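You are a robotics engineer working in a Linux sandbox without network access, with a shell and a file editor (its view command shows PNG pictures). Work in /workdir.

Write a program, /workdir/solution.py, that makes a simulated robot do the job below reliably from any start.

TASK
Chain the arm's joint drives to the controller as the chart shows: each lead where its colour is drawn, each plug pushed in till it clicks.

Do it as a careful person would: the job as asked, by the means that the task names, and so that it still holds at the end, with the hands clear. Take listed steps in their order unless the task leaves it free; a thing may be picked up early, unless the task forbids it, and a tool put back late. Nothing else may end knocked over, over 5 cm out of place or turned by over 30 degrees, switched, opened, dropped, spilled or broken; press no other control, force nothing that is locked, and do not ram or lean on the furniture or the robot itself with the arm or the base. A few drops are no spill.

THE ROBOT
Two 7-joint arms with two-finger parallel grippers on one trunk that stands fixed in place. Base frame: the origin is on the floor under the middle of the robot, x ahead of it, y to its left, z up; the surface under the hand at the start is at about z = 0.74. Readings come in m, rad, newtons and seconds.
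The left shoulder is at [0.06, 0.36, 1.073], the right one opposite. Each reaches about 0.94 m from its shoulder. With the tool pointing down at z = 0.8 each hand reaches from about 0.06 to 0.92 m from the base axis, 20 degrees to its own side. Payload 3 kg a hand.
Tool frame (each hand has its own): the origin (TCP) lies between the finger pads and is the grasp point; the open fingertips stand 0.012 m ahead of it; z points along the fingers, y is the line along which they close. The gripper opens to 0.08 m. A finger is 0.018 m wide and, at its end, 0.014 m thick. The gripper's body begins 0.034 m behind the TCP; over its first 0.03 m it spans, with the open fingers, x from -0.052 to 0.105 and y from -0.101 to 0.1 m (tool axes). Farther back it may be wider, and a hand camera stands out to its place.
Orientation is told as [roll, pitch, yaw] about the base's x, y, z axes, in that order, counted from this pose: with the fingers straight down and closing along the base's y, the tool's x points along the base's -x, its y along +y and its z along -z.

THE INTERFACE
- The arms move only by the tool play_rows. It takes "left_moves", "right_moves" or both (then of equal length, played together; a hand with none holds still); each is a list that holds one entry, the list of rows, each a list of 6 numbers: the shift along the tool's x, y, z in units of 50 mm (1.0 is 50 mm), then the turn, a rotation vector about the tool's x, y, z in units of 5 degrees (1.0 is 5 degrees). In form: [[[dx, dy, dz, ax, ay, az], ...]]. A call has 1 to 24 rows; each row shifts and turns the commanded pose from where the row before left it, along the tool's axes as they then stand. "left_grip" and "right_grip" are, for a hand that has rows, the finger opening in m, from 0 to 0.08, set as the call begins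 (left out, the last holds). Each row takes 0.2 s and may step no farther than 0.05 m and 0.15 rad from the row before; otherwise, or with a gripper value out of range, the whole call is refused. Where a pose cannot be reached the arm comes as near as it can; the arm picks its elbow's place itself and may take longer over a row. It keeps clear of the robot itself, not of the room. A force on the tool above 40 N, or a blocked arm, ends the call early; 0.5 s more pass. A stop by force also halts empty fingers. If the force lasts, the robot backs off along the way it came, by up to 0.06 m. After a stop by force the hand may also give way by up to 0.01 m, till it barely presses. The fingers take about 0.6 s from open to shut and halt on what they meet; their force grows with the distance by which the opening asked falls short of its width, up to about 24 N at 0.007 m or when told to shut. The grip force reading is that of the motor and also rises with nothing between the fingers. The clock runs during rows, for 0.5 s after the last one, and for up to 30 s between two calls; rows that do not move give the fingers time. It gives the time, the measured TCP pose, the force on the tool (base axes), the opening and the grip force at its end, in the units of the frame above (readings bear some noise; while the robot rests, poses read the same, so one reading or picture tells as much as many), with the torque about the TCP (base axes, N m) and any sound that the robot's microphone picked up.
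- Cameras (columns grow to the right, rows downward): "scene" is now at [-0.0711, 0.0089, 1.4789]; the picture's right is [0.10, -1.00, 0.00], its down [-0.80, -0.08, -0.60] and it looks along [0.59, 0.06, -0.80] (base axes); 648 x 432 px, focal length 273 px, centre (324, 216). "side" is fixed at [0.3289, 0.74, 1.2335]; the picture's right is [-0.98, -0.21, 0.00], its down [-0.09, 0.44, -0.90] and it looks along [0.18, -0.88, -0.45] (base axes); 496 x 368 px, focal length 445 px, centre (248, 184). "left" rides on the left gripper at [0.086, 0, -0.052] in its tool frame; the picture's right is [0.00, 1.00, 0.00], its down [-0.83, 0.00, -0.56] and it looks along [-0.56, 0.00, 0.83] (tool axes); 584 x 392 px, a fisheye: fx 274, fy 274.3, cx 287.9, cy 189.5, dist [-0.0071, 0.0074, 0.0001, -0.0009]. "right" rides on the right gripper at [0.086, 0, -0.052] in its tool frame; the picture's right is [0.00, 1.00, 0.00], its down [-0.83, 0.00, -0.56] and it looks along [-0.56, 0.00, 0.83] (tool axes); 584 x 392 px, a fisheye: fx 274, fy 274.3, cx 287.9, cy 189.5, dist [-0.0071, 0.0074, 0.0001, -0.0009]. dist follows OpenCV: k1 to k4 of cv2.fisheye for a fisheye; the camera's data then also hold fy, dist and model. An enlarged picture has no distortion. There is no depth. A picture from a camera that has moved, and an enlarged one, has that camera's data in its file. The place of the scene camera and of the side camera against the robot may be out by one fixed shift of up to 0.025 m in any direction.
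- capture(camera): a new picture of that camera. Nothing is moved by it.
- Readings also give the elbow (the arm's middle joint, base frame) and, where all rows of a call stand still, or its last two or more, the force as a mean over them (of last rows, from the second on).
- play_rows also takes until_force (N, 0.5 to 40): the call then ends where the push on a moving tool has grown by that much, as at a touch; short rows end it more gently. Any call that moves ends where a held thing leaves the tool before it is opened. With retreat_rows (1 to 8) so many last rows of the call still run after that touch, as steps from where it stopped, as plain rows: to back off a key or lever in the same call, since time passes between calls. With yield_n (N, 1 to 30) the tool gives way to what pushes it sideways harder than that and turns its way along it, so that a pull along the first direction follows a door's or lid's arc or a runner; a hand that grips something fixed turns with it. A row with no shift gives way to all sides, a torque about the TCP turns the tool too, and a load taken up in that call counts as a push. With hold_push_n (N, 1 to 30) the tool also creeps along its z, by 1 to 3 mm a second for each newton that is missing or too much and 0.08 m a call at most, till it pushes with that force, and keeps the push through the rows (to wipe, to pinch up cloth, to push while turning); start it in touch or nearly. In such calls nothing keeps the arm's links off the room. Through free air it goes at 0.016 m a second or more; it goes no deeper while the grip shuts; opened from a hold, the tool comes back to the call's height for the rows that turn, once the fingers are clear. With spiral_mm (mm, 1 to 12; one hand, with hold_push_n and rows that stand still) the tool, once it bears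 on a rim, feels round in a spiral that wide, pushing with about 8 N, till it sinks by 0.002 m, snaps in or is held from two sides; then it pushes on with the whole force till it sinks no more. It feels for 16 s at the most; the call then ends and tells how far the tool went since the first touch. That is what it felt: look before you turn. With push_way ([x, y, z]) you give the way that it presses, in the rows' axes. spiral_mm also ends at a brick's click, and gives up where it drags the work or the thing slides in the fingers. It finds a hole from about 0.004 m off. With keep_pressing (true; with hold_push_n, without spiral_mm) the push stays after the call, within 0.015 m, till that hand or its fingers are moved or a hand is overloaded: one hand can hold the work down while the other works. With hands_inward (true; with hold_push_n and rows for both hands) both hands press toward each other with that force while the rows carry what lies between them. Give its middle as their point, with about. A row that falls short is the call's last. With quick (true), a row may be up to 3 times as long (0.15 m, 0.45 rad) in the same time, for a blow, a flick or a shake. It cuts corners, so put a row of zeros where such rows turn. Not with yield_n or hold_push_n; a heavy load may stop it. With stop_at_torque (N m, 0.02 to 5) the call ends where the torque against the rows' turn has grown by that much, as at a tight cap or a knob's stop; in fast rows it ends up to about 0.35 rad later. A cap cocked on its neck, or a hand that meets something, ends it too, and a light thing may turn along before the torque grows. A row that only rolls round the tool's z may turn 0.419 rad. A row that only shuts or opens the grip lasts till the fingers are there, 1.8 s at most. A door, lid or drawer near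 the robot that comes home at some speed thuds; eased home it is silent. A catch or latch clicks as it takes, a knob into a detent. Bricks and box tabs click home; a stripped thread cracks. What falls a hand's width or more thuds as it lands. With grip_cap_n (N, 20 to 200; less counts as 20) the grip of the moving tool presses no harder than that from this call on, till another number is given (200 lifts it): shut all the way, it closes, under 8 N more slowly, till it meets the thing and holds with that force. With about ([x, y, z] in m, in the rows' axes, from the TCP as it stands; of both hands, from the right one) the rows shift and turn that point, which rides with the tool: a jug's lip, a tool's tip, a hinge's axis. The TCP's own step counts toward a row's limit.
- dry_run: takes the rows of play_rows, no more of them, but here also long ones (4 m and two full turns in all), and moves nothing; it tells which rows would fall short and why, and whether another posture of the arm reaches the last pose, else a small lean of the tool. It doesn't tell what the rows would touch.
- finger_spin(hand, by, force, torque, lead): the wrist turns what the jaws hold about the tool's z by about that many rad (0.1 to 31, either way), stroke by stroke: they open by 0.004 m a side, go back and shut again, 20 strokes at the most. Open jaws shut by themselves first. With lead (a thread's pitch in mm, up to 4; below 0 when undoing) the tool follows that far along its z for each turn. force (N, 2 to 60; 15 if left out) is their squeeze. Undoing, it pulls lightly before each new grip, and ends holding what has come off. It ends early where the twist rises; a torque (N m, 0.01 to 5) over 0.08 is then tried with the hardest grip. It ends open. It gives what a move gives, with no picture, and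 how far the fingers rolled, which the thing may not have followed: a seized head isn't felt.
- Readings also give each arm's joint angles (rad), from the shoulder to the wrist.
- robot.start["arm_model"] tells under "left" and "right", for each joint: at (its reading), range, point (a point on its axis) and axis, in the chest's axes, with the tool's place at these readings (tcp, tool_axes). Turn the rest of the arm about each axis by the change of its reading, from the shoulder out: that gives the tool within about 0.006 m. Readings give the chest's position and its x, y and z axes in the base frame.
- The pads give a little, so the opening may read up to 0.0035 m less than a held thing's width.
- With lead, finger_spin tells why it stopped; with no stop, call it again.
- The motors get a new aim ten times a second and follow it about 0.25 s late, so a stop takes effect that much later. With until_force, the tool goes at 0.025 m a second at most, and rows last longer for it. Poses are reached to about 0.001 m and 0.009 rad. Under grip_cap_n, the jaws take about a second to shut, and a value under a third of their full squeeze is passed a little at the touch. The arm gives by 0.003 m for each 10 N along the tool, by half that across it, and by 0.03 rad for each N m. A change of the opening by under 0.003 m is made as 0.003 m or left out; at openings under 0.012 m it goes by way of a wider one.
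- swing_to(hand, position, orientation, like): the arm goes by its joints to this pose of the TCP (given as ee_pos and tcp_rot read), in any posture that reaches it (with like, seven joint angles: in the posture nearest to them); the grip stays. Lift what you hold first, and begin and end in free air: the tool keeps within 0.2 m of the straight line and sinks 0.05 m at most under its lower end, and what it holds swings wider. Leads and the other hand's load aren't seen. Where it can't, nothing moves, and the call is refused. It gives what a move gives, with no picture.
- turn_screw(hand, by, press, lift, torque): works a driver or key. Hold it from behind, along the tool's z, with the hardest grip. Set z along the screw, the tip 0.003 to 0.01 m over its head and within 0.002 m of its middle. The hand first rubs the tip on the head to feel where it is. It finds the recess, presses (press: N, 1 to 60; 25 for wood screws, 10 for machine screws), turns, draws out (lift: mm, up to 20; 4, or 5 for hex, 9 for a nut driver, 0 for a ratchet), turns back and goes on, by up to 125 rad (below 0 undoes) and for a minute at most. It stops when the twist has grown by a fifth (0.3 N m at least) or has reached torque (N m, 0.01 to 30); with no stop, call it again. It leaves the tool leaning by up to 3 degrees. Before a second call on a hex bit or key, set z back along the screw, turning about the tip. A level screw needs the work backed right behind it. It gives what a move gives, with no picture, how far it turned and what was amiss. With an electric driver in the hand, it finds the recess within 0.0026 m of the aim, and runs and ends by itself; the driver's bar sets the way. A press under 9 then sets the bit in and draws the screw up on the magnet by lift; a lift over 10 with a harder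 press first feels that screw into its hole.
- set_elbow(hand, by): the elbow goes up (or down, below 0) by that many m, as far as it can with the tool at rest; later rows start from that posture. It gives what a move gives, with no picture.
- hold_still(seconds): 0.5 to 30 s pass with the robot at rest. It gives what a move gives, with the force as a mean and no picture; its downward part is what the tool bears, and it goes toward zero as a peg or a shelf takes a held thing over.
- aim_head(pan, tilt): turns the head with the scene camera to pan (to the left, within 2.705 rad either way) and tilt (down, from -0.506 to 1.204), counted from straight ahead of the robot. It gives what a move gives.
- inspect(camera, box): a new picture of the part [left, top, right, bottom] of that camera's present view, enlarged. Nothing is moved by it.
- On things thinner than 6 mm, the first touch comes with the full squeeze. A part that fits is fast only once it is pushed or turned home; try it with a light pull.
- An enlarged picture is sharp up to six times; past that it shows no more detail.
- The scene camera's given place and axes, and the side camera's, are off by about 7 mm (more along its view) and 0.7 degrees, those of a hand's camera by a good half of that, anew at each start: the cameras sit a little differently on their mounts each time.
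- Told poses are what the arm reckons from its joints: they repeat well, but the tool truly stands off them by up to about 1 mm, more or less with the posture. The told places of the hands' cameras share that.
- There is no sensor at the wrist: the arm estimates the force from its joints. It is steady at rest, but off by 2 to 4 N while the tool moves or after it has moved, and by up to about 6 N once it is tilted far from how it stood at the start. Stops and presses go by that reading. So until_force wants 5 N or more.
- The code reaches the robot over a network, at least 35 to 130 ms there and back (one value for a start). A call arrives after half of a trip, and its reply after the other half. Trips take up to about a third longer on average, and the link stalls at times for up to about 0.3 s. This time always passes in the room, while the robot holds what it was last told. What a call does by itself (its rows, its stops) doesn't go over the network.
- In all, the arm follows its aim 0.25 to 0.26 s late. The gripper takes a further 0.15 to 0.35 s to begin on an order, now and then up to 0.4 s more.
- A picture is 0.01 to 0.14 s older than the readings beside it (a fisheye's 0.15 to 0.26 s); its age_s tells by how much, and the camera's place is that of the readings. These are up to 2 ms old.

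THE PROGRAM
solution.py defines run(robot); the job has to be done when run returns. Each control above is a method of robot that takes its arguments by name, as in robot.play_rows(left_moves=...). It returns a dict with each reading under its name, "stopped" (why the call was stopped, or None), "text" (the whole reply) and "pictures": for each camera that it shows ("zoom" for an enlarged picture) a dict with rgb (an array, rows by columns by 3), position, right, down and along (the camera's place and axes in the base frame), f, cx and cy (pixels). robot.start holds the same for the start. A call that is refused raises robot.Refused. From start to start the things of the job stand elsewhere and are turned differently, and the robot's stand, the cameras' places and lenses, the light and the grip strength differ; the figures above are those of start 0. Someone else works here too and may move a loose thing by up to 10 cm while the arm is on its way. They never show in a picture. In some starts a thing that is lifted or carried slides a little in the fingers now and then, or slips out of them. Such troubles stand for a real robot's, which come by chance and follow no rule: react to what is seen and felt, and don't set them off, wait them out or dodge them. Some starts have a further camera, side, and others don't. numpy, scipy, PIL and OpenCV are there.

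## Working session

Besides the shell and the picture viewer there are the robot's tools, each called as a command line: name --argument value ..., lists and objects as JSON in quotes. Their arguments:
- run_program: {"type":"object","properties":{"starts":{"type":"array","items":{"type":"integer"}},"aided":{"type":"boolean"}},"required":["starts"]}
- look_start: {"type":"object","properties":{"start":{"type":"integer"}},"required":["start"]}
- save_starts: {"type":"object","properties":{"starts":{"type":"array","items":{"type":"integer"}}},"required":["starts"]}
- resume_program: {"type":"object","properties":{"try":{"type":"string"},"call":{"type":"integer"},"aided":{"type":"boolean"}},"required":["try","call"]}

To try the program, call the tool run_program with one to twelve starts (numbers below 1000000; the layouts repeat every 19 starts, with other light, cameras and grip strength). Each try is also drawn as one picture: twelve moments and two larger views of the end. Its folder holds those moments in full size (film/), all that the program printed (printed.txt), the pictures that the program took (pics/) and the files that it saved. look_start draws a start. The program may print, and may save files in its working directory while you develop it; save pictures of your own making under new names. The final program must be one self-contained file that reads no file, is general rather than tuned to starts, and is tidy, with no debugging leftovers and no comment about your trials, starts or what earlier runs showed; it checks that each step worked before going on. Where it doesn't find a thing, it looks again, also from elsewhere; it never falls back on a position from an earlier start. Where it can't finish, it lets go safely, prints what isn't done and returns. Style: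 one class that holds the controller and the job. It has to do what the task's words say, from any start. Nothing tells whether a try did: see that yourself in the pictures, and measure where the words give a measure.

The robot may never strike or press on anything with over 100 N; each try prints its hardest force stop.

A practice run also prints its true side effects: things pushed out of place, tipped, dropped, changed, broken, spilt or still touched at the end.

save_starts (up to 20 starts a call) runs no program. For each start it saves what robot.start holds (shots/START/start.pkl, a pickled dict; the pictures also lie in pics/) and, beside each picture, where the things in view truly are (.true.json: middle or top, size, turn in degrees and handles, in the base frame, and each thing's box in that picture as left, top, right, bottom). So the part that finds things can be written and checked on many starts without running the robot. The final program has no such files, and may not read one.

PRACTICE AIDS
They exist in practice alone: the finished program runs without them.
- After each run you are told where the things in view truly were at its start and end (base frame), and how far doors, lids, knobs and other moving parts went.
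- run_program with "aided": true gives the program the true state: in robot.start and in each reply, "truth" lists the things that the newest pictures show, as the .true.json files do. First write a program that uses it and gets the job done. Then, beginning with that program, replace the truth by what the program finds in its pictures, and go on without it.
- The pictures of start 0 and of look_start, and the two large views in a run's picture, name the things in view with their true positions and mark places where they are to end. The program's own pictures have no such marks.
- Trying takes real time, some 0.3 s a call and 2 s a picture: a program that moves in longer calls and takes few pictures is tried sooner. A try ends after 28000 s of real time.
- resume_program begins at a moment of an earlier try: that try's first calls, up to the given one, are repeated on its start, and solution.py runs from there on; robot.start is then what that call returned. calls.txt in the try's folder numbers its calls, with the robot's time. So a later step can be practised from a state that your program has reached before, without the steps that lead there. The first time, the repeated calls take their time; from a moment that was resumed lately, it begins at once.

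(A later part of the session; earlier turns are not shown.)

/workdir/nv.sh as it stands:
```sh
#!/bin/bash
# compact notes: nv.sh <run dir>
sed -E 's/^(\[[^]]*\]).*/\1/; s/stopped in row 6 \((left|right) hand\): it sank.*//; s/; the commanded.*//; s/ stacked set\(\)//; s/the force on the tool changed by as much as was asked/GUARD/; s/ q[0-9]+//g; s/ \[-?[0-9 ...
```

View /workdir/view/m1.png

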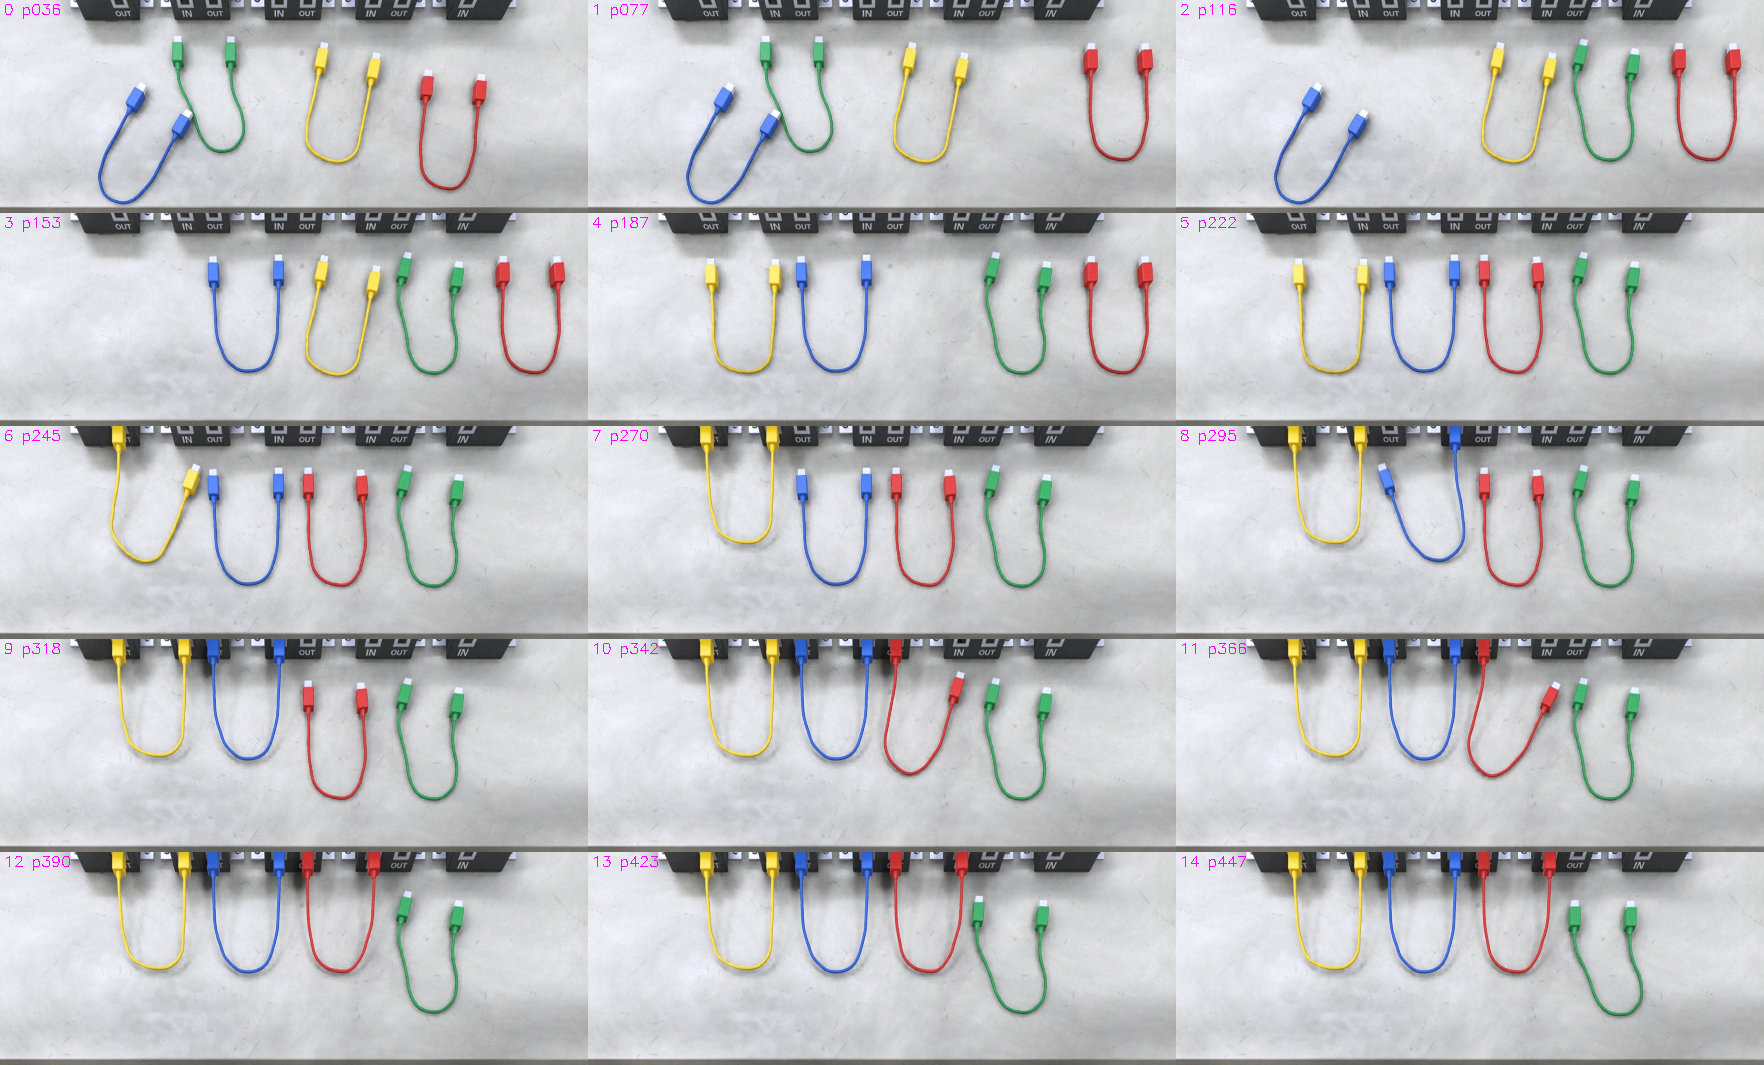

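View /workdir/start0/pics/000_scene.png

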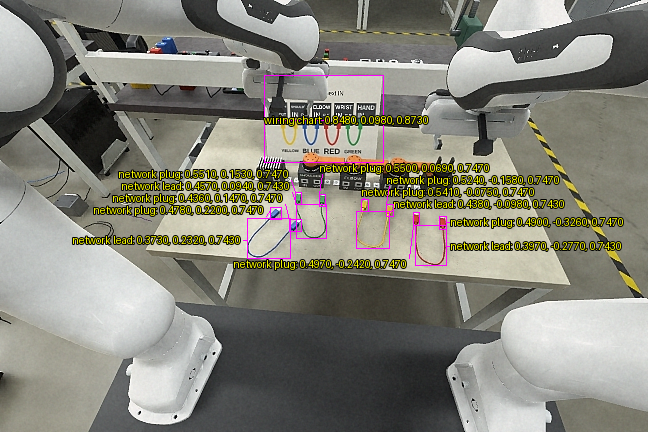

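```bash
cd /workdir && grep -n "spiral_mm" runs/017_start7/calls.log | cut -c1-1000 | head -4; n=$(grep -n "spiral_mm" runs/017_start7/calls.log | sed -n 2p | cut -d: -f1); sed -n "$((n-1))p;$((n+1))p" runs/017_start7/calls.log | cut -c1-800; echo; cat runs/017_start*/calls.log | grep spiral_mm | grep -o "stopped in row[^|]*" | sed -E 's/[0-9.]+/N/g' | sort | uniq -c
```

```text
255:255 play_rows {'right_moves': 6, 'hold_push_n': 28, 'spiral_mm': 5, 'push_way': [-0.8986820510603153, 0.005450255838436896, 0.4385668316383727]} clock: 516.5 | left_ee_pos: [0.3307, 0.5795, 1.0803] | left_tcp_rot: [-0.002, 0.005, -0.002] | left_wrist_force: [-1.2, -0.4, -1.3] | left_mean force: [-1.09, 0.0, -2.47] | left_moment: [0.07, -0.07, 0.01] | left_grip_width: 0.018 | left_finger_force: 0.0 | left_joint angles: [0.333, -0.99, -0.836, 2.594, -0.681, 1.398, -0.073] | left_elbow: [-0.141, 0.494, 1.293] | right_ee_pos: [0.4817, 0.2385, 0.7843] | right_tcp_rot: [-0.011, -0.429, 0.0] | right_wrist_force: [-0.3, -0.7, 0.3] | right_mean force: [-10.22, -2.23, 1.22] | right_moment: [0.2, -0.01, -0.06] | right_grip_width: 0.0161 | right_finger_force: 32.8 | right_joint angles: [0.801, 0.913, 0.244, 1.511, -0.934, 0.693, 1.662] | right_elbow: [0.254, -0.1308, 1.2031] | right joints allow a turn about the tool's z of: [1.396, -5.411] | the right tool went since the first touch: [0.0083,
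277:277 play_rows {'right_moves': 6, 'hold_push_n': 28, 'spiral_mm': 5, 'push_way': [-0.897379517003546, 0.002209931738345211, 0.44125402962941257]} clock: 556.2 | left_ee_pos: [0.3308, 0.5797, 1.0803] | left_tcp_rot: [-0.002, 0.005, -0.002] | left_wrist_force: [-0.3, -0.7, -1.9] | left_mean force: [-0.63, -0.99, -1.75] | left_moment: [0.01, -0.04, -0.01] | left_grip_width: 0.018 | left_finger_force: 0.0 | left_joint angles: [0.332, -0.988, -0.836, 2.594, -0.679, 1.396, -0.075] | left_elbow: [-0.141, 0.494, 1.293] | right_ee_pos: [0.476, 0.1378, 0.7828] | right_tcp_rot: [0.0, -0.414, -0.007] | right_wrist_force: [-2.1, 0.7, 1.9] | right_mean force: [-8.87, 0.21, 1.34] | right_moment: [-0.08, -0.06, 0.01] | right_grip_width: 0.0161 | right_finger_force: 32.4 | right_joint angles: [0.745, 0.703, 0.143, 1.89, -1.016, 0.475, 1.752] | right_elbow: [0.248, -0.1709, 1.2613] | right joints allow a turn about the tool's z of: [1.745, -5.411] | the right tool went since the first touch: [0.0064,
346:346 play_rows {'right_moves': 6, 'hold_push_n': 28, 'spiral_mm': 5, 'push_way': [-0.8973778771135921, 0.0014449005484341022, 0.4412605329388839]} clock: 675.5 | left_ee_pos: [0.33, 0.5801, 1.0798] | left_tcp_rot: [-0.002, -0.005, -0.003] | left_wrist_force: [-1.4, -0.7, -1.8] | left_mean force: [-1.53, -0.87, -1.69] | left_moment: [-0.02, -0.16, 0.01] | left_grip_width: 0.0281 | left_finger_force: 0.0 | left_joint angles: [-0.152, -0.723, -0.478, 2.639, -0.332, 1.182, -0.398] | left_elbow: [-0.098, 0.3739, 1.3581] | right_ee_pos: [0.4816, 0.1375, 0.7842] | right_tcp_rot: [-0.009, -0.434, -0.003] | right_wrist_force: [-1.5, 1.7, 0.9] | right_mean force: [-8.58, -0.04, 0.76] | right_moment: [-0.03, -0.07, -0.17] | right_grip_width: 0.0161 | right_finger_force: 32.6 | right_joint angles: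 [1.286, 0.747, -0.41, 1.951, -0.361, 0.274, 1.353] | right_elbow: [0.1671, -0.11, 1.2541] | right joints allow a turn about the tool's z of: [1.571, -5.411] | the right tool went since the first touch
368:368 play_rows {'left_moves': 6, 'hold_push_n': 28, 'spiral_mm': 5, 'push_way': [-0.8995745784250091, 1.7120322467187554e-05, 0.4367671891962146]} clock: 713.9 | left_ee_pos: [0.4817, -0.0084, 0.7844] | left_tcp_rot: [0.009, -0.434, -0.003] | left_wrist_force: [-2.9, 0.2, -2.1] | left_mean force: [-9.09, 0.69, -0.2] | left_moment: [-0.19, -0.05, -0.01] | left_grip_width: 0.0161 | left_finger_force: 32.8 | left_joint angles: [1.206, 0.595, -0.517, 2.272, -0.77, 0.049, 1.571] | left_elbow: [0.182, 0.1541, 1.2949] | right_ee_pos: [0.3306, -0.5793, 1.0802] | right_tcp_rot: [0.002, 0.004, 0.004] | right_wrist_force: [-1.4, -0.2, 2.2] | right_mean force: [-0.58, 0.17, 2.61] | right_moment: [0.12, -0.09, 0.13] | right_grip_width: 0.0281 | right_finger_force: 0.0 | right_joint angles: [-0.267, -0.682, -0.372, 2.639, -0.253, 1.166, -0.463] | right_elbow: [-0.083, -0.352, 1.367] | left joints allow a turn about the tool's z of: [5.585, -2.094] | the left tool went since the first touch: [0.00
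276 play_rows {'right_moves': 2, 'until_force': 8} clock: 551.6 | left_ee_pos: [0.3307, 0.5796, 1.0804] | left_tcp_rot: [-0.002, 0.005, -0.002] | left_wrist_force: [-0.6, -1.0, -1.9] | left_moment: [0.08, -0.11, 0.05] | left_grip_width: 0.018 | left_finger_force: 0.0 | left_joint angles: [0.332, -0.988, -0.836, 2.594, -0.679, 1.396, -0.073] | left_elbow: [-0.141, 0.494, 1.293] | right_ee_pos: [0.4653, 0.1377, 0.7835] | right_tcp_rot: [-0.002, -0.457, -0.002] | right_wrist_force: [0.9, 0.6, 1.2] | right_moment: [0.17, 0.11, 0.01] | right_grip_width: 0.0161 | right_finger_force: 33.0 | right_joint angles: [0.792, 0.686, 0.11, 1.918, -1.091, 0.469, 1.845] | right_elbow: [0.239, -0.166, 1.266] | right joints allow a turn about the tool's z of: [1.745, -5.585] | chest position: [-0.0001, 0.0001
278 play_rows {'right_moves': 5, 'until_force': 30} clock: 558.8 | left_ee_pos: [0.3307, 0.5796, 1.0804] | left_tcp_rot: [-0.002, 0.005, -0.002] | left_wrist_force: [-0.1, -0.6, -1.2] | left_moment: [0.03, -0.02, 0.0] | left_grip_width: 0.018 | left_finger_force: 0.0 | left_joint angles: [0.332, -0.988, -0.836, 2.594, -0.679, 1.396, -0.075] | left_elbow: [-0.141, 0.494, 1.293] | right_ee_pos: [0.4266, 0.138, 0.7832] | right_tcp_rot: [-0.005, -0.461, 0.0] | right_wrist_force: [0.9, 0.3, 2.1] | right_moment: [-0.03, -0.05, -0.1] | right_grip_width: 0.0161 | right_finger_force: 32.7 | right_joint angles: [0.852, 0.642, 0.099, 1.99, -1.119, 0.476, 1.932] | right_elbow: [0.222, -0.1631, 1.2771] | right joints allow a turn about the tool's z of: [1.571, -5.585] | chest position: [-0.0001, 0.0001
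```

```bash
cd /workdir && for s in 3 4 8 9 14; do echo == $s; ./nv.sh runs/017_start$s 300 | head -14; done
```

```text
== 3
calib left [ | 0.7 -17. | 19.5 | 0. | 0. | 15.4] [188.19293 189.86154 171.86005]calib right [0.1 4.3 2.3 0. | 0. | 2.5] [135.53442 | 129.83542 | 109.559555]fit_rail [6, 5, 7] [ 0.1 -0.1 -0.1 | 0. | 0. | 0. ]rail [510.6 388.5 774.1 | -2.2] scene [-13.5 | 10.2 | 4.8 | -8.8 | 10. | 1.1]chart ['yellow',
[46s r 38s] CARRY green to -115 | cord left [199. 251.] moved 0.7 w 0.0182 | PRINT green lead: the cord is no longer where it was seen; looking again
[59s r 49s] CARRY green to 195 | cord right [199. 251.] moved 1.1
[120s r 137s] CARRY yellow to -115 | cord left [276. 367.] moved 0.7 w 0.0182 | PRINT yellow lead: the cord is no longer where it was seen; looking again
[135s r 150s] CARRY yellow to 340 | cord right [276. 370.] moved 0.6
[194s r 239s] CARRY red to 651 | cord left [238. 558.] moved 0.2 w 0.0182 | PRINT red lead: the cord is no longer where it was seen; looking again
[212s r 256s] CARRY red to -115 | cord left [238. 556.] moved 0.7 w 0.0182 | PRINT red lead: the cord is no longer where it was seen; looking again
[228s r 270s] CARRY red to 651 | cord right [238. 556.] moved 1.1 | ! | None SHORT | ! | None SHORT | miss right [ 0.287 -0.262 | 0.868] err [ | 0.8 | 0. | -90.9] {} [-0.253, 0.127, 0.471, 3.032, -0.571, 0.159, -0.672] | ! | None SHORT | ! | None SHORT | miss right [ 0.287 -0.262 | 0.98 ] err [ | 0.
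[286s r 368s] CARRY green to 485 | cord right [222. 197.] moved 0.8 w 0.0028
[348s r 476s] CARRY blue to 195 | cord right [201. | 58.] moved 0.7
[411s r 583s] CARRY yellow to 50 | dry-r | dry-r | cord left [223. 340.] moved 1.0 w 0.0182 | PRINT yellow lead: the cord is no longer where it was seen; looking again
[426s r 598s] CARRY yellow to 50 | dry-r | dry-r | cord left [223. 340.] moved 0.3 w 0.0182 | PRINT yellow lead: the cord is no longer where it was seen; looking again
[440s r 614s] CARRY yellow to 50 | dry-r | dry-r | cord left [222. 338.] moved 0.6 w 0.0182 | PRINT yellow lead: the cord is no longer where it was seen; looking again
[456s r 630s] CARRY yellow to 50 | dry-r | dry-r | cord left [223. 340.] moved 0.5 w 0.0182 | PRINT yellow lead: the cord is no longer where it was seen; looking again
== 4
calib left [-0.4 | 0.9 | 1.6 | 0. | 0. | 5.8] [156.59477 153.58072 143.21762]calib right [ 1.8 | 0.7 -8.1 | 0. | 0. | -6.1] [176.06058 170.79901 159.99347]fit_rail [2, 1, 0, 5, 6, 7] [ 0.5 | 0.8 | 0.3 | 0.3 | 2.3 -0.2 -2.1 -1.3 -1.4 -0.7 -0. | 0.6]rail [658.2 236.9 774.3 | 6.3] scene [ 1.9 -0.4 20.4
[41s r 32s] CARRY red to 651 | cord right [270. 583.] moved 1.6
[98s r 116s] CARRY yellow to -115 | cord left [198. 392.] moved 1.7
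[160s r 211s] CARRY green to 485 | cord right [313. 290.] moved 2.5 w 0.0029
[220s r 303s] CARRY blue to 195 | cord left [329. 144.] moved 1.0
[277s r 406s] CARRY red to 340 | cord right [218. 650.] moved 3.7
[344s r 512s] CARRY yellow to 50 | cord left [ 225. -116.] moved 0.7
[404s r 612s] SEAT Y(77,-3 y2) in 0 | take left Y(78,-3 y2 e-3,-0,0) j6 -0.419 | push True back 27.8 along -1.2 z +9.0
[434s r 654s] SEAT Y(64,108 y-21) in 1 | take left Y(64,108 y-21) j6 -0.3 | push True back 27.9 along -1.0 z +9.3
[471s r 703s] CARRY blue to 195 | cord left [224. 194.] moved 1.6
[528s r 796s] SEAT B(74,141 y1) in 2 | no hand SEAT B(70,245 y0) in 3 | take right B(70,244 y0) j6 0.117 | push True back 27.2 along -1.4 z +9.9
[562s r 835s] SEAT B(64,135 y21) in 2 | no hand CARRY blue to 145 | cord left [156. 175.] moved 0.7 hang 0.112
[609s r 904s] SHIFT B(52,152 y-3) to 145 | PRINT blue lead: no hand can take the plug; looking again
[609s r 907s] CARRY blue to 145 | cord left [151. 153.] moved 0.9 hang 0.111
== 8
calib left [ | 3.2 | 2.7 | 2.7 | 0. | 0. | -12.1] [174.26779 174.21675 159.95535]calib right [2. | 4.8 1.2 0. | 0. | 0.6] [167.38309 161.84015 144.73566]fit_rail [2, 1, 0, 7, 6, 5] [-0.1 -0.4 | 0.4 -0. | 0.7 | 0.6 | 0. | 0.2 -0.3 -0. | -0.8 -0.3]rail [559.1 188. | 774. | 2. ] scene [ | 8.4 | 13.3 | 
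[49s r 41s] CARRY blue to 651 {('blue', 'green'), ('red', 'yellow')} | cord right [310. | 42.] moved 0.8
[113s r 137s] CARRY red to -115 {('red', 'yellow')} | cord left [343. 371.] moved 1.4 hang 0.202
[178s r 235s] CARRY green to 485 | cord right [229. 116.] moved 0.9
[238s r 333s] CARRY blue to 195 | cord right [225. 650.] moved 1.4
[298s r 436s] CARRY yellow to 50 | cord left [218. 337.] moved 0.8
[360s r 543s] CARRY red to 340 | dry-r | dry-r | cord left [230. -87.] moved 1.7
[420s r 643s] SEAT Y(73,-19 y-4) in 0 | take left Y(74,-19 y-3 e-3,-0,-0) j6 0.62 | push True back 29.4 along -0.0 z +9.0
[457s r 691s] SEAT Y(44,96 y-15) in 1 | take right Y(44,95 y-14) j6 0.538 | push True back 27.6 along -0.5 z +9.6
[491s r 738s] SEAT B(71,237 y3) in 3 | take left B(73,238 y3 e-3,1,1) j6 0.307 | push True back 28.6 along -0.2 z +9.8
[524s r 780s] SHIFT B(53,148 y14) to 145 | take left B(54,149 y14 e-3,0,-0) j6 0.173
[554s r 814s] SEAT B(59,140 y22) in 2 | no hand CARRY blue to 145 | cord left [152. 181.] moved 0.8 hang 0.112
[600s r 884s] SHIFT B(56,154 y-2) to 145 | PRINT blue lead: no hand can take the plug; looking again
[600s r 886s] CARRY blue to 145 | cord left [154. 160.] moved 0.9 hang 0.111
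== 9
calib left [ 0.7 -1.4 | 0. | 0. | 0. | -3.8] [184.74402 174.81653 154.40625]calib right [-0.7 | 4.1 -2.2 | 0. | 0. | 1.6] [181.27774 170.47198 147.58575]fit_rail [0, 1, 2, 5, 6, 7] [-0.9 -0.1 -1.1 | 0.1 -0.7 -0.2 | 0.7 | 0.3 | 0.9 | 0. | 1.2 -0.2]rail [611.1 188.8 774.4 | 0.8] scene [-7.1 | 3. | 19.
[42s r 32s] CARRY blue to -115 {('blue', 'green'), ('red', 'yellow')} | cord left [314. 168.] moved 0.8
[101s r 114s] CARRY red to 651 {('red', 'yellow')} | cord right [284. 356.] moved 0.5
[158s r 199s] CARRY green to 485 | cord right [202. 131.] moved 1.1
[221s r 290s] CARRY blue to 195 | cord left [ 224. -114.] moved 1.4
[279s r 386s] CARRY yellow to 50 | cord left [205. 309.] moved 0.8
[339s r 485s] CARRY red to 340 | cord right [222. 648.] moved 1.2
[400s r 588s] SEAT Y(74,-4 y3) in 0 | take left Y(75,-5 y3) j6 -0.469 | push True back 27.4 along +0.7 z +9.0
[433s r 631s] SEAT Y(57,98 y-16) in 1 | ! | stopped in row 4: GUARD | miss left [0.541 0.094 0.757] err [ 0.2 -0.2 | 7.9] {'guard': 8, 'step': 0.002} [0.752, 0.628, -0.194, 2.393, 0.098, -0.304, 0.236] | take left Y(57,97 y-16) w 0.0282 z 0.7646 j6 -0.304 | PRINT yellow lead: stopped in row 4: GUARD
[458s r 653s] SEAT Y(57,98 y-16) in 1 | ! | stopped in row 5: GUARD | miss right [0.54 | 0.094 0.757] err [-0.9 -0.6 | 6.5] {'guard': 8, 'step': 0.002} [0.716, 0.775, 0.08, 1.801, -0.981, 0.548, 1.899] | take right Y(58,98 y-16) w 0.0275 z 0.7632 j6 0.548 | PRINT yellow lead: stopped in row 5: GUARD
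[482s r 676s] SEAT Y(57,98 y-16) in 1 | take left Y(57,97 y-16) w 0.016 z 0.7565 j6 -0.339 | push True back 28.7 along +0.8 z +9.3 [0.0074, -0.0006, 0.0003] w 0.016
[519s r 725s] SEAT B(71,134 y6) in 2 | take left B(71,133 y6) w 0.016 z 0.7572 j6 0.145 | push True back 27.4 along +0.7 z +9.5 [0.0081, -0.0001, 0.0003] w 0.016
[551s r 769s] SEAT B(60,254 y-19) in 3 | take right B(62,254 y-19) w 0.016 z 0.7568 j6 0.279 | push True back 28.5 along -0.6 z +9.6 [0.0084, 0.0, 0.0008] w 0.016
[587s r 813s] SEAT R(68,294 y1) in 4 | take right R(70,294 y0) j6 -0.318 | push True back 28.4 along -0.2 z +9.1
== 14
calib left [ 2. | -2.7 -8.7 | 0. | 0. | -8.8] [237.2293 | 223.04317 197.4504 ]calib right [ 0.6 -0.9 -9.5 | 0. | 0. | -1.6] [174.96686 165.4107 | 142.57999]fit_rail [0, 1, 2, 6, 5, 7] [-0.5 | 0.1 -0.9 -0.1 -0.6 -0.2 | 0.5 | 0.1 | 0.4 | 0.4 | 1.7 -0.4]rail [560.2 387.8 774.6 | 1.5] scene [-8.5 | 7.8 
[39s r 31s] CARRY red to 651 | cord right [276. 572.] moved 1.1
[100s r 117s] CARRY green to 485 | cord right [219. 162.] moved 1.4
[164s r 213s] CARRY blue to 195 | dry-r | dry-r | dry-r | dry-r | dry-r | dry-l | dry-r | dry-r | no hand SHIFT B(196,108 y8) to 195 | take right B(196,108 y9) w 0.0161 z 0.7578 j6 0.81
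[203s r 266s] CARRY blue to 195 | cord right [249. 186.] moved 1.0
[265s r 359s] CARRY yellow to 50 | cord left [195. 370.] moved 1.9
[325s r 460s] CARRY red to 340 | cord left [224. 656.] moved 1.9
[387s r 568s] SEAT Y(77,93 y1) in 1 | take left Y(78,94 y1) w 0.0161 z 0.7568 j6 0.595 | push True back 29.8 along +1.0 z +10.0
[421s r 614s] SHIFT Y(69,-12 y23) to 0 | take left w 0.0281 z 0.8497 j6 0.066 | PRINT yellow lead: the plug is no longer where it was seen; looking again
[432s r 625s] CARRY yellow to 0 | cord left [159. | 30.] moved 0.3 hang 0.112
[474s r 699s] SEAT Y(57,-2 y7) in 0 | ! | None SHORT | ! | None SHORT | miss left [0.489 0.388 0.757] err [2.3 0.7 3.5] {'guard': 8, 'step': 0.002} [0.033, 0.545, -0.073, 2.733, 0.021, -0.576, 0.093] | take left Y(57,-2 y7) w 0.0276 z 0.7602 j6 -0.576 | PRINT yellow lead: the arm fell short; looking
[496s r 718s] SEAT Y(57,-2 y7) in 0 | ! | None SHORT | take left Y(58,-2 y7) w 0.0161 z 0.7600 j6 -0.571 | push True back 26.0 along +1.3 z +11.8 | ! | None SHORT
[528s r 761s] SEAT B(68,240 y0) in 3 | take left B(69,240 y0) w 0.0161 z 0.7564 j6 -0.414 | push True back 27.5 along +1.0 z +9.6
[566s r 805s] SEAT B(53,145 y14) in 2 | no hand SHIFT B(53,145 y14) to 145 | take left B(54,145 y15) w 0.0161 z 0.7596 j6 -0.063
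```

```bash
cd /workdir && sed -n 277p runs/017_start7/calls.log | cut -c880-1300; sed -n 255p runs/017_start7/calls.log | cut -c880-1300; grep -n "push False" -B3 runs/017_start7/notes.txt | cut -c1-400; grep -h "heard=snap" runs/017_start*/notes.txt | sed -E 's/[0-9.]+/N/g' | sort | uniq -c; grep -h "push " runs/017_start*/notes.txt | cut -c1-120 | head -50
```

```text
ight joints allow a turn about the tool's z of: [1.745, -5.411] | the right tool went since the first touch: [0.0064, 0.0, 0.0001] | chest position: [0.0, 0.0002, 1.073] | chest axes: [[1.0, 0.0, 0.0], [0.0, 1.
ight joints allow a turn about the tool's z of: [1.396, -5.411] | the right tool went since the first touch: [0.0083, 0.0, 0.0004] | chest position: [-0.0001, 0.0002, 1.073] | chest axes: [[1.0, 0.0, 0.0], [0.0
35- SEAT Y(55,96 y-15 q99 e-1,0,0) in 1
36-   take right Y(56,96 y-15 q99 e-1,0,1) w 0.0161 z 0.7567 j6 0.616
37-   ! play_rows t=556.2 heard=None stopped in row 6 (right hand): it sank and bears again, or is held from two sides; the commanded pose is now the measured one 
38:   push False back 33.7 along -0.3 z +8.2 [0.0064, 0.0, 0.0001] w 0.0161
     21    ! play_rows t=N heard=snap stopped in row N (left hand): it sank and bears again, or is held from two sides; the commanded pose is now the measured one 
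     26    ! play_rows t=N heard=snap stopped in row N (right hand): it sank and bears again, or is held from two sides; the commanded pose is now the measured one 
   push True back 28.6 along -0.7 z +9.2 [0.0085, 0.0002, 0.0001] w 0.0163
   push True back 28.2 along -0.5 z +8.9 [0.01, -0.0001, 0.0003] w 0.0163
   push True back 29.4 along -1.2 z +9.1 [0.0083, 0.0003, 0.0001] w 0.0163
   push True back 28.8 along -0.7 z +9.4 [0.0084, 0.0001, 0.0007] w 0.0163
   push True back 27.9 along -1.4 z +9.3 [0.0081, 0.0002, 0.0001] w 0.0163
   push True back 27.9 along -1.1 z +8.9 [0.0086, 0.0007, 0.0001] w 0.0163
   push True back 27.1 along -1.3 z +9.1 [0.009, 0.0008, 0.0003] w 0.0163
   push True back 29.8 along +1.0 z +10.0 [0.0077, 0.0001, 0.0008] w 0.0161
   push True back 26.0 along +1.3 z +11.8 [0.0123, -0.0012, 0.0028] w 0.0161
   push True back 27.5 along +1.0 z +9.6 [0.0085, -0.0005, 0.0009] w 0.0161
   push True back 28.6 along -0.5 z +9.5 [0.0069, -0.0001, 0.0004] w 0.0161
   push True back 29.4 along -0.7 z +8.8 [0.008, 0.0002, 0.0001] w 0.0161
   push True back 29.4 along +1.1 z +9.2 [0.0082, -0.0007, 0.0003] w 0.0161
   push True back 28.7 along -0.3 z +9.4 [0.0073, 0.0001, 0.0005] w 0.0161
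   push True back 28.2 along -1.5 z +9.4 [0.0082, -0.0001, 0.0002] w 0.0164
   push True back 27.2 along -1.5 z +9.1 [0.0126, 0.0019, -0.0001] w 0.0161
   push True back 28.1 along -1.5 z +8.5 [0.0122, 0.002, 0.0] w 0.0164
   push True back 28.3 along -2.0 z +9.5 [0.0083, 0.001, 0.0002] w 0.0161
   push True back 28.8 along -1.9 z +9.3 [0.0092, 0.0007, 0.0007] w 0.0164
   push True back 27.7 along -1.7 z +9.2 [0.0097, 0.0003, 0.0005] w 0.0164
   push True back 28.4 along -1.9 z +8.5 [0.0123, 0.002, -0.0001] w 0.0164
   push True back 28.3 along -0.5 z +10.1 [0.0078, 0.0, 0.0011] w 0.0161
   push True back 28.0 along -0.3 z +9.6 [0.007, -0.0001, 0.0005] w 0.0161
   push True back 26.4 along -0.3 z +10.1 [0.0081, 0.0001, 0.0004] w 0.0161
   push True back 27.8 along +0.4 z +9.8 [0.0064, -0.0003, 0.0005] w 0.0161
   push True back 27.8 along -1.2 z +9.0 [0.008, 0.0006, 0.0003] w 0.0162
   push True back 27.9 along -1.0 z +9.3 [0.0081, 0.0008, 0.0004] w 0.0162
   push True back 27.2 along -1.4 z +9.9 [0.0084, 0.0006, 0.0006] w 0.0162
   push True back 27.6 along -1.2 z +8.6 [0.0083, 0.001, 0.0004] w 0.0162
   push True back 28.3 along -1.5 z +9.7 [0.0084, 0.0003, 0.0005] w 0.0162
   push True back 29.8 along -1.0 z +10.0 [0.0091, 0.0003, 0.0006] w 0.0162
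   push True back 28.0 along -0.0 z +9.7 [0.0083, 0.0, 0.0004] w 0.0161
   push False back 33.7 along -0.3 z +8.2 [0.0064, 0.0, 0.0001] w 0.0161
   push True back 28.1 along -0.0 z +9.6 [0.0083, 0.0, 0.0004] w 0.0161
   push True back 27.9 along +0.9 z +9.8 [0.0065, -0.0005, 0.0002] w 0.0161
   push True back 28.3 along +0.7 z +9.6 [0.0071, -0.0002, 0.0002] w 0.0161
   push True back 27.8 along +0.9 z +9.2 [0.0082, -0.0002, 0.0006] w 0.0161
   push True back 29.4 along -0.0 z +9.0 [0.008, 0.0, 0.0001] w 0.0162
   push True back 27.6 along -0.5 z +9.6 [0.0088, 0.0001, 0.0008] w 0.0162
   push True back 28.6 along -0.2 z +9.8 [0.0085, -0.0001, 0.0005] w 0.0162
   push True back 29.1 along -0.5 z +9.1 [0.008, 0.0002, 0.0003] w 0.0162
   push True back 28.0 along -0.0 z +9.8 [0.0082, 0.0001, 0.0004] w 0.0162
   push True back 27.4 along +0.7 z +9.0 [0.0078, -0.0002, 0.0003] w 0.0163
   push True back 28.7 along +0.8 z +9.3 [0.0074, -0.0006, 0.0003] w 0.016
   push True back 27.4 along +0.7 z +9.5 [0.0081, -0.0001, 0.0003] w 0.016
   push True back 28.5 along -0.6 z +9.6 [0.0084, 0.0, 0.0008] w 0.016
   push True back 28.4 along -0.2 z +9.1 [0.007, 0.0003, 0.0004] w 0.0163
   push True back 27.9 along -0.1 z +9.3 [0.008, 0.0005, 0.0003] w 0.0163
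```

```bash
cd /workdir && sed -n 275,280p runs/017_start7/calls.txt | cut -c1-500; cat kin.py | head -60
```

```text
275 535.3 s play_rows
276 536.7 s play_rows
277 537.9 s hold_still
278 538.1 s inspect
279 539.3 s play_rows
280 541.2 s play_rows
from lib0 import *
from scipy.optimize import least_squares
st=pickle.load(open('shots/0/start.pkl','rb'))
def fk(h,q):
    m=st['arm_model'][h]; R=np.eye(3); t=np.zeros(3); ax=[];pts=[]
    for a,p,d in zip(np.array(m['axis']),np.array(m['point']),q-np.array(m['at'])):
        a=a/np.linalg.norm(a)
        ax.append(R@a); pts.append(R@p+t)
        K=np.array([[0,-a[2],a[1]],[a[2],0,-a[0]],[-a[1],a[0],0]]); Q=np.eye(3)+np.sin(d)*K+(1-np.cos(d))*K@K
        t=t+R@(p-Q@p); R=R@Q
    return R@m['tcp']+t+[0,0,1.073],R@np.array(m['tool_axes']).T,np.array(ax),np.array(pts)+[0,0,1.073]
def ik(h,p,R,q):
    rg=np.array(st['arm_model'][h]['range']); q=np.array(q,float)
    for i in range(60):
        P,Q,ax,pts=fk(h,q)
        e=np.r_[p-P,.3*Rot.from_matrix(R@Q.T).as_rotvec()]
        J=np.r_[np.cross(ax,P-pts).T,.3*ax.T]
        Ji=J.T@np.linalg.inv(J@J.T+1e-4*np.eye(6))
        push=np.exp(-(q-rg[:,0])/.25)-np.exp(-(rg[:,1]-q)/.25)
        dq=Ji@e+(np.eye(7)-Ji@J)@push*(.3 if i<50 else 0)
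        q=np.clip(q+dq/max(1,np.abs(dq).max()/.3),rg[:,0],rg[:,1])
    return q,np.linalg.norm(e),np.minimum(q-rg[:,0],rg[:,1]-q).min(),pts[3]
if __name__=="__main__":
    np.set_printoptions(precision=2,suppress=True,linewidth=160)
    q0=st['arm_model']['left']['at']
    for yaw,z in ((0,.782),(-30,.757),(30,.757),(-70,.757),(70,.757)):
        print('yaw',yaw,'   y=',np.arange(.55,-.36,-.1))
        for x in (.35,.4,.45,.5,.6,.7):
            row=[]
            for y in np.arange(.55,-.36,-.1):
                best=-1
                for sd in ([0.6,.6,-.6,2.2,-1,0,1],[-.6,.6,.6,2.2,1,0,-1],q0):
                    q,e,m,el=ik('left',np.array([x,y,z]),ori(yaw,25),sd)
                    if e<.002 and m>best: best=m;bq=q;bel=el
                row.append('  --      ' if best<0 else '%.2f/%.2f '%(best,bel[2]))
            print(x,*row)
```

```bash
cd /workdir && grep -n "^\[4[0-9][0-9]s\|^\[519" runs/017_start9/notes.txt | cut -c1-330; ls runs/017_start9/pics | grep -v json | sed -n '1,400p' | tr '\n' ' ' | cut -c1-1500; grep -n "inspect\|GUARD\|by as much" runs/017_start9/calls.log | sed -n '1,200p' | cut -c1-90 | grep -n "left\|right" | tail -12
```

```text
24:[400s real 588s] clicked [] filled [] R(69,294 y1 q99 e0,0,1) R(70,373 y8 q98 e1,-0,-1) Y(74,-4 y3 q99 e0,1,-0) Y(72,90 y1 q99 e1,0,-2) G(68,448 y-4 q93 e1,0,0) G(73,542 y-4 q92 e0,1,-0) B(71,132 y6 q99 e1,0,0) B(69,249 y-3 q98 e1,1,2)
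29:[433s real 631s] clicked [0] filled [] R(69,294 y1 q99 e0,0,1) R(70,373 y9 q97 e1,-0,0) Y(57,98 y-16 q99 e1,1,-1) G(69,448 y-5 q93 e0,0,-0) G(73,542 y-4 q92 e0,1,-0) B(71,132 y6 q99 e2,1,0) B(68,249 y-3 q98 e1,1,2)
35:[458s real 653s] clicked [0] filled [] R(69,294 y1 q99 e0,0,1) R(70,373 y9 q97 e1,-0,1) Y(57,98 y-16 q99 e1,1,-1) G(69,448 y-5 q94 e0,0,-0) G(73,542 y-4 q92 e0,1,-0) B(71,132 y7 q99 e1,0,0) B(68,249 y-3 q98 e1,1,2)
41:[482s real 676s] clicked [0] filled [] R(69,294 y1 q99 e0,0,0) R(70,373 y9 q97 e1,-0,0) Y(57,98 y-16 q99 e1,1,-1) G(69,448 y-4 q94 e0,0,1) G(73,542 y-4 q92 e0,1,-0) B(71,134 y6 q99 e1,1,-0) B(68,249 y-3 q98 e1,1,2)
46:[519s real 725s] clicked [0, 1] filled [] R(69,294 y1 q99 e0,0,0) R(70,373 y9 q97 e1,-0,0) G(69,448 y-4 q93 e0,0,0) G(73,542 y-4 q92 e0,1,-0) B(71,134 y6 q99 e1,0,-0) B(68,249 y-3 q98 e1,1,2)
000_left.png 000_right.png 000_scene.png 000_side.png 007_scene.png 008_zoom.png 009_zoom.png 010_zoom.png 014_zoom.png 017_zoom.png 025_zoom.png 029_zoom.png 035_zoom.png 036_zoom.png 037_zoom.png 038_zoom.png 044_zoom.png 075_zoom.png 076_zoom.png 077_zoom.png 083_zoom.png 113_zoom.png 114_zoom.png 115_zoom.png 122_zoom.png 150_zoom.png 151_zoom.png 152_zoom.png 158_zoom.png 184_zoom.png 185_zoom.png 186_zoom.png 192_zoom.png 218_zoom.png 219_zoom.png 220_zoom.png 225_zoom.png 252_zoom.png 253_zoom.png 254_zoom.png 259_zoom.png 275_zoom.png 276_zoom.png 277_zoom.png 282_zoom.png 292_zoom.png 293_zoom.png 294_zoom.png 299_zoom.png 309_zoom.png 310_zoom.png 311_zoom.png 316_zoom.png 333_zoom.png 334_zoom.png 335_zoom.png 341_zoom.png 356_zoom.png 357_zoom.png 358_zoom.png 364_zoom.png 381_zoom.png 382_zoom.png 383_zoom.png 388_zoom.png 405_zoom.png 406_zoom.png 407_zoom.png 412_zoom.png 429_zoom.png 430_zoom.png 431_zoom.png 436_zoom.png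 461_zoom.png 462_zoom.png 463_zoom.png 468_zoom.png 485_zoom.png 486_zoom.png 487_zoom.png 492_zoom.png 517_zoom.png 518_zoom.png 519_zoom.png 525_zoom.png 541_zoom.png 542_zoom.png 543_zoom.png 548_zoom.png 573_zoom.png 574_zoom.png 575_zoom.png 580_zoom.png 597_zoom.png 598_zoom.png 599_zoom.png 604_zoom.png 629_zoom.png 630_zoom.png 631_zoom.png 636_zoom.png 653_zoom.png 654_zoom.png 655_zoom.png 660_zoom.png 685_zoom.png 686_zoom.png 687_zoom.png 692_zoom.png 708_zoom.png 709_zoom.png 710_zoom.png 715_zoom.png 740_zoom.png 741_zoom.png 74
78:425:425 inspect {'camera': 'right', 'box': [196, 99, 379, 236]} 2.95 times; it has an f, c
82:455:455 inspect {'camera': 'right', 'box': [201, 94, 374, 226]} 3.12 times; it has an f, c
86:477:477 inspect {'camera': 'right', 'box': [196, 98, 379, 235]} 2.95 times; it has an f, c
90:507:507 inspect {'camera': 'right', 'box': [198, 90, 372, 224]} 3.09 times; it has an f, c
94:529:529 inspect {'camera': 'right', 'box': [196, 96, 380, 233]} 2.92 times; it has an f, c
98:559:559 inspect {'camera': 'right', 'box': [200, 92, 373, 225]} 3.11 times; it has an f, c
102:581:581 inspect {'camera': 'right', 'box': [196, 96, 380, 233]} 2.92 times; it has an f, c
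106:611:611 inspect {'camera': 'right', 'box': [202, 91, 376, 224]} 3.09 times; it has an f, c
110:633:633 inspect {'camera': 'right', 'box': [197, 95, 381, 233]} 2.92 times; it has an f, c
114:663:663 inspect {'camera': 'right', 'box': [201, 93, 375, 226]} 3.10 times; it has an f, c
118:685:685 inspect {'camera': 'right', 'box': [198, 96, 382, 234]} 2.92 times; it has an f, c
122:715:715 inspect {'camera': 'right', 'box': [200, 93, 373, 225]} 3.12 times; it has an f, c
```

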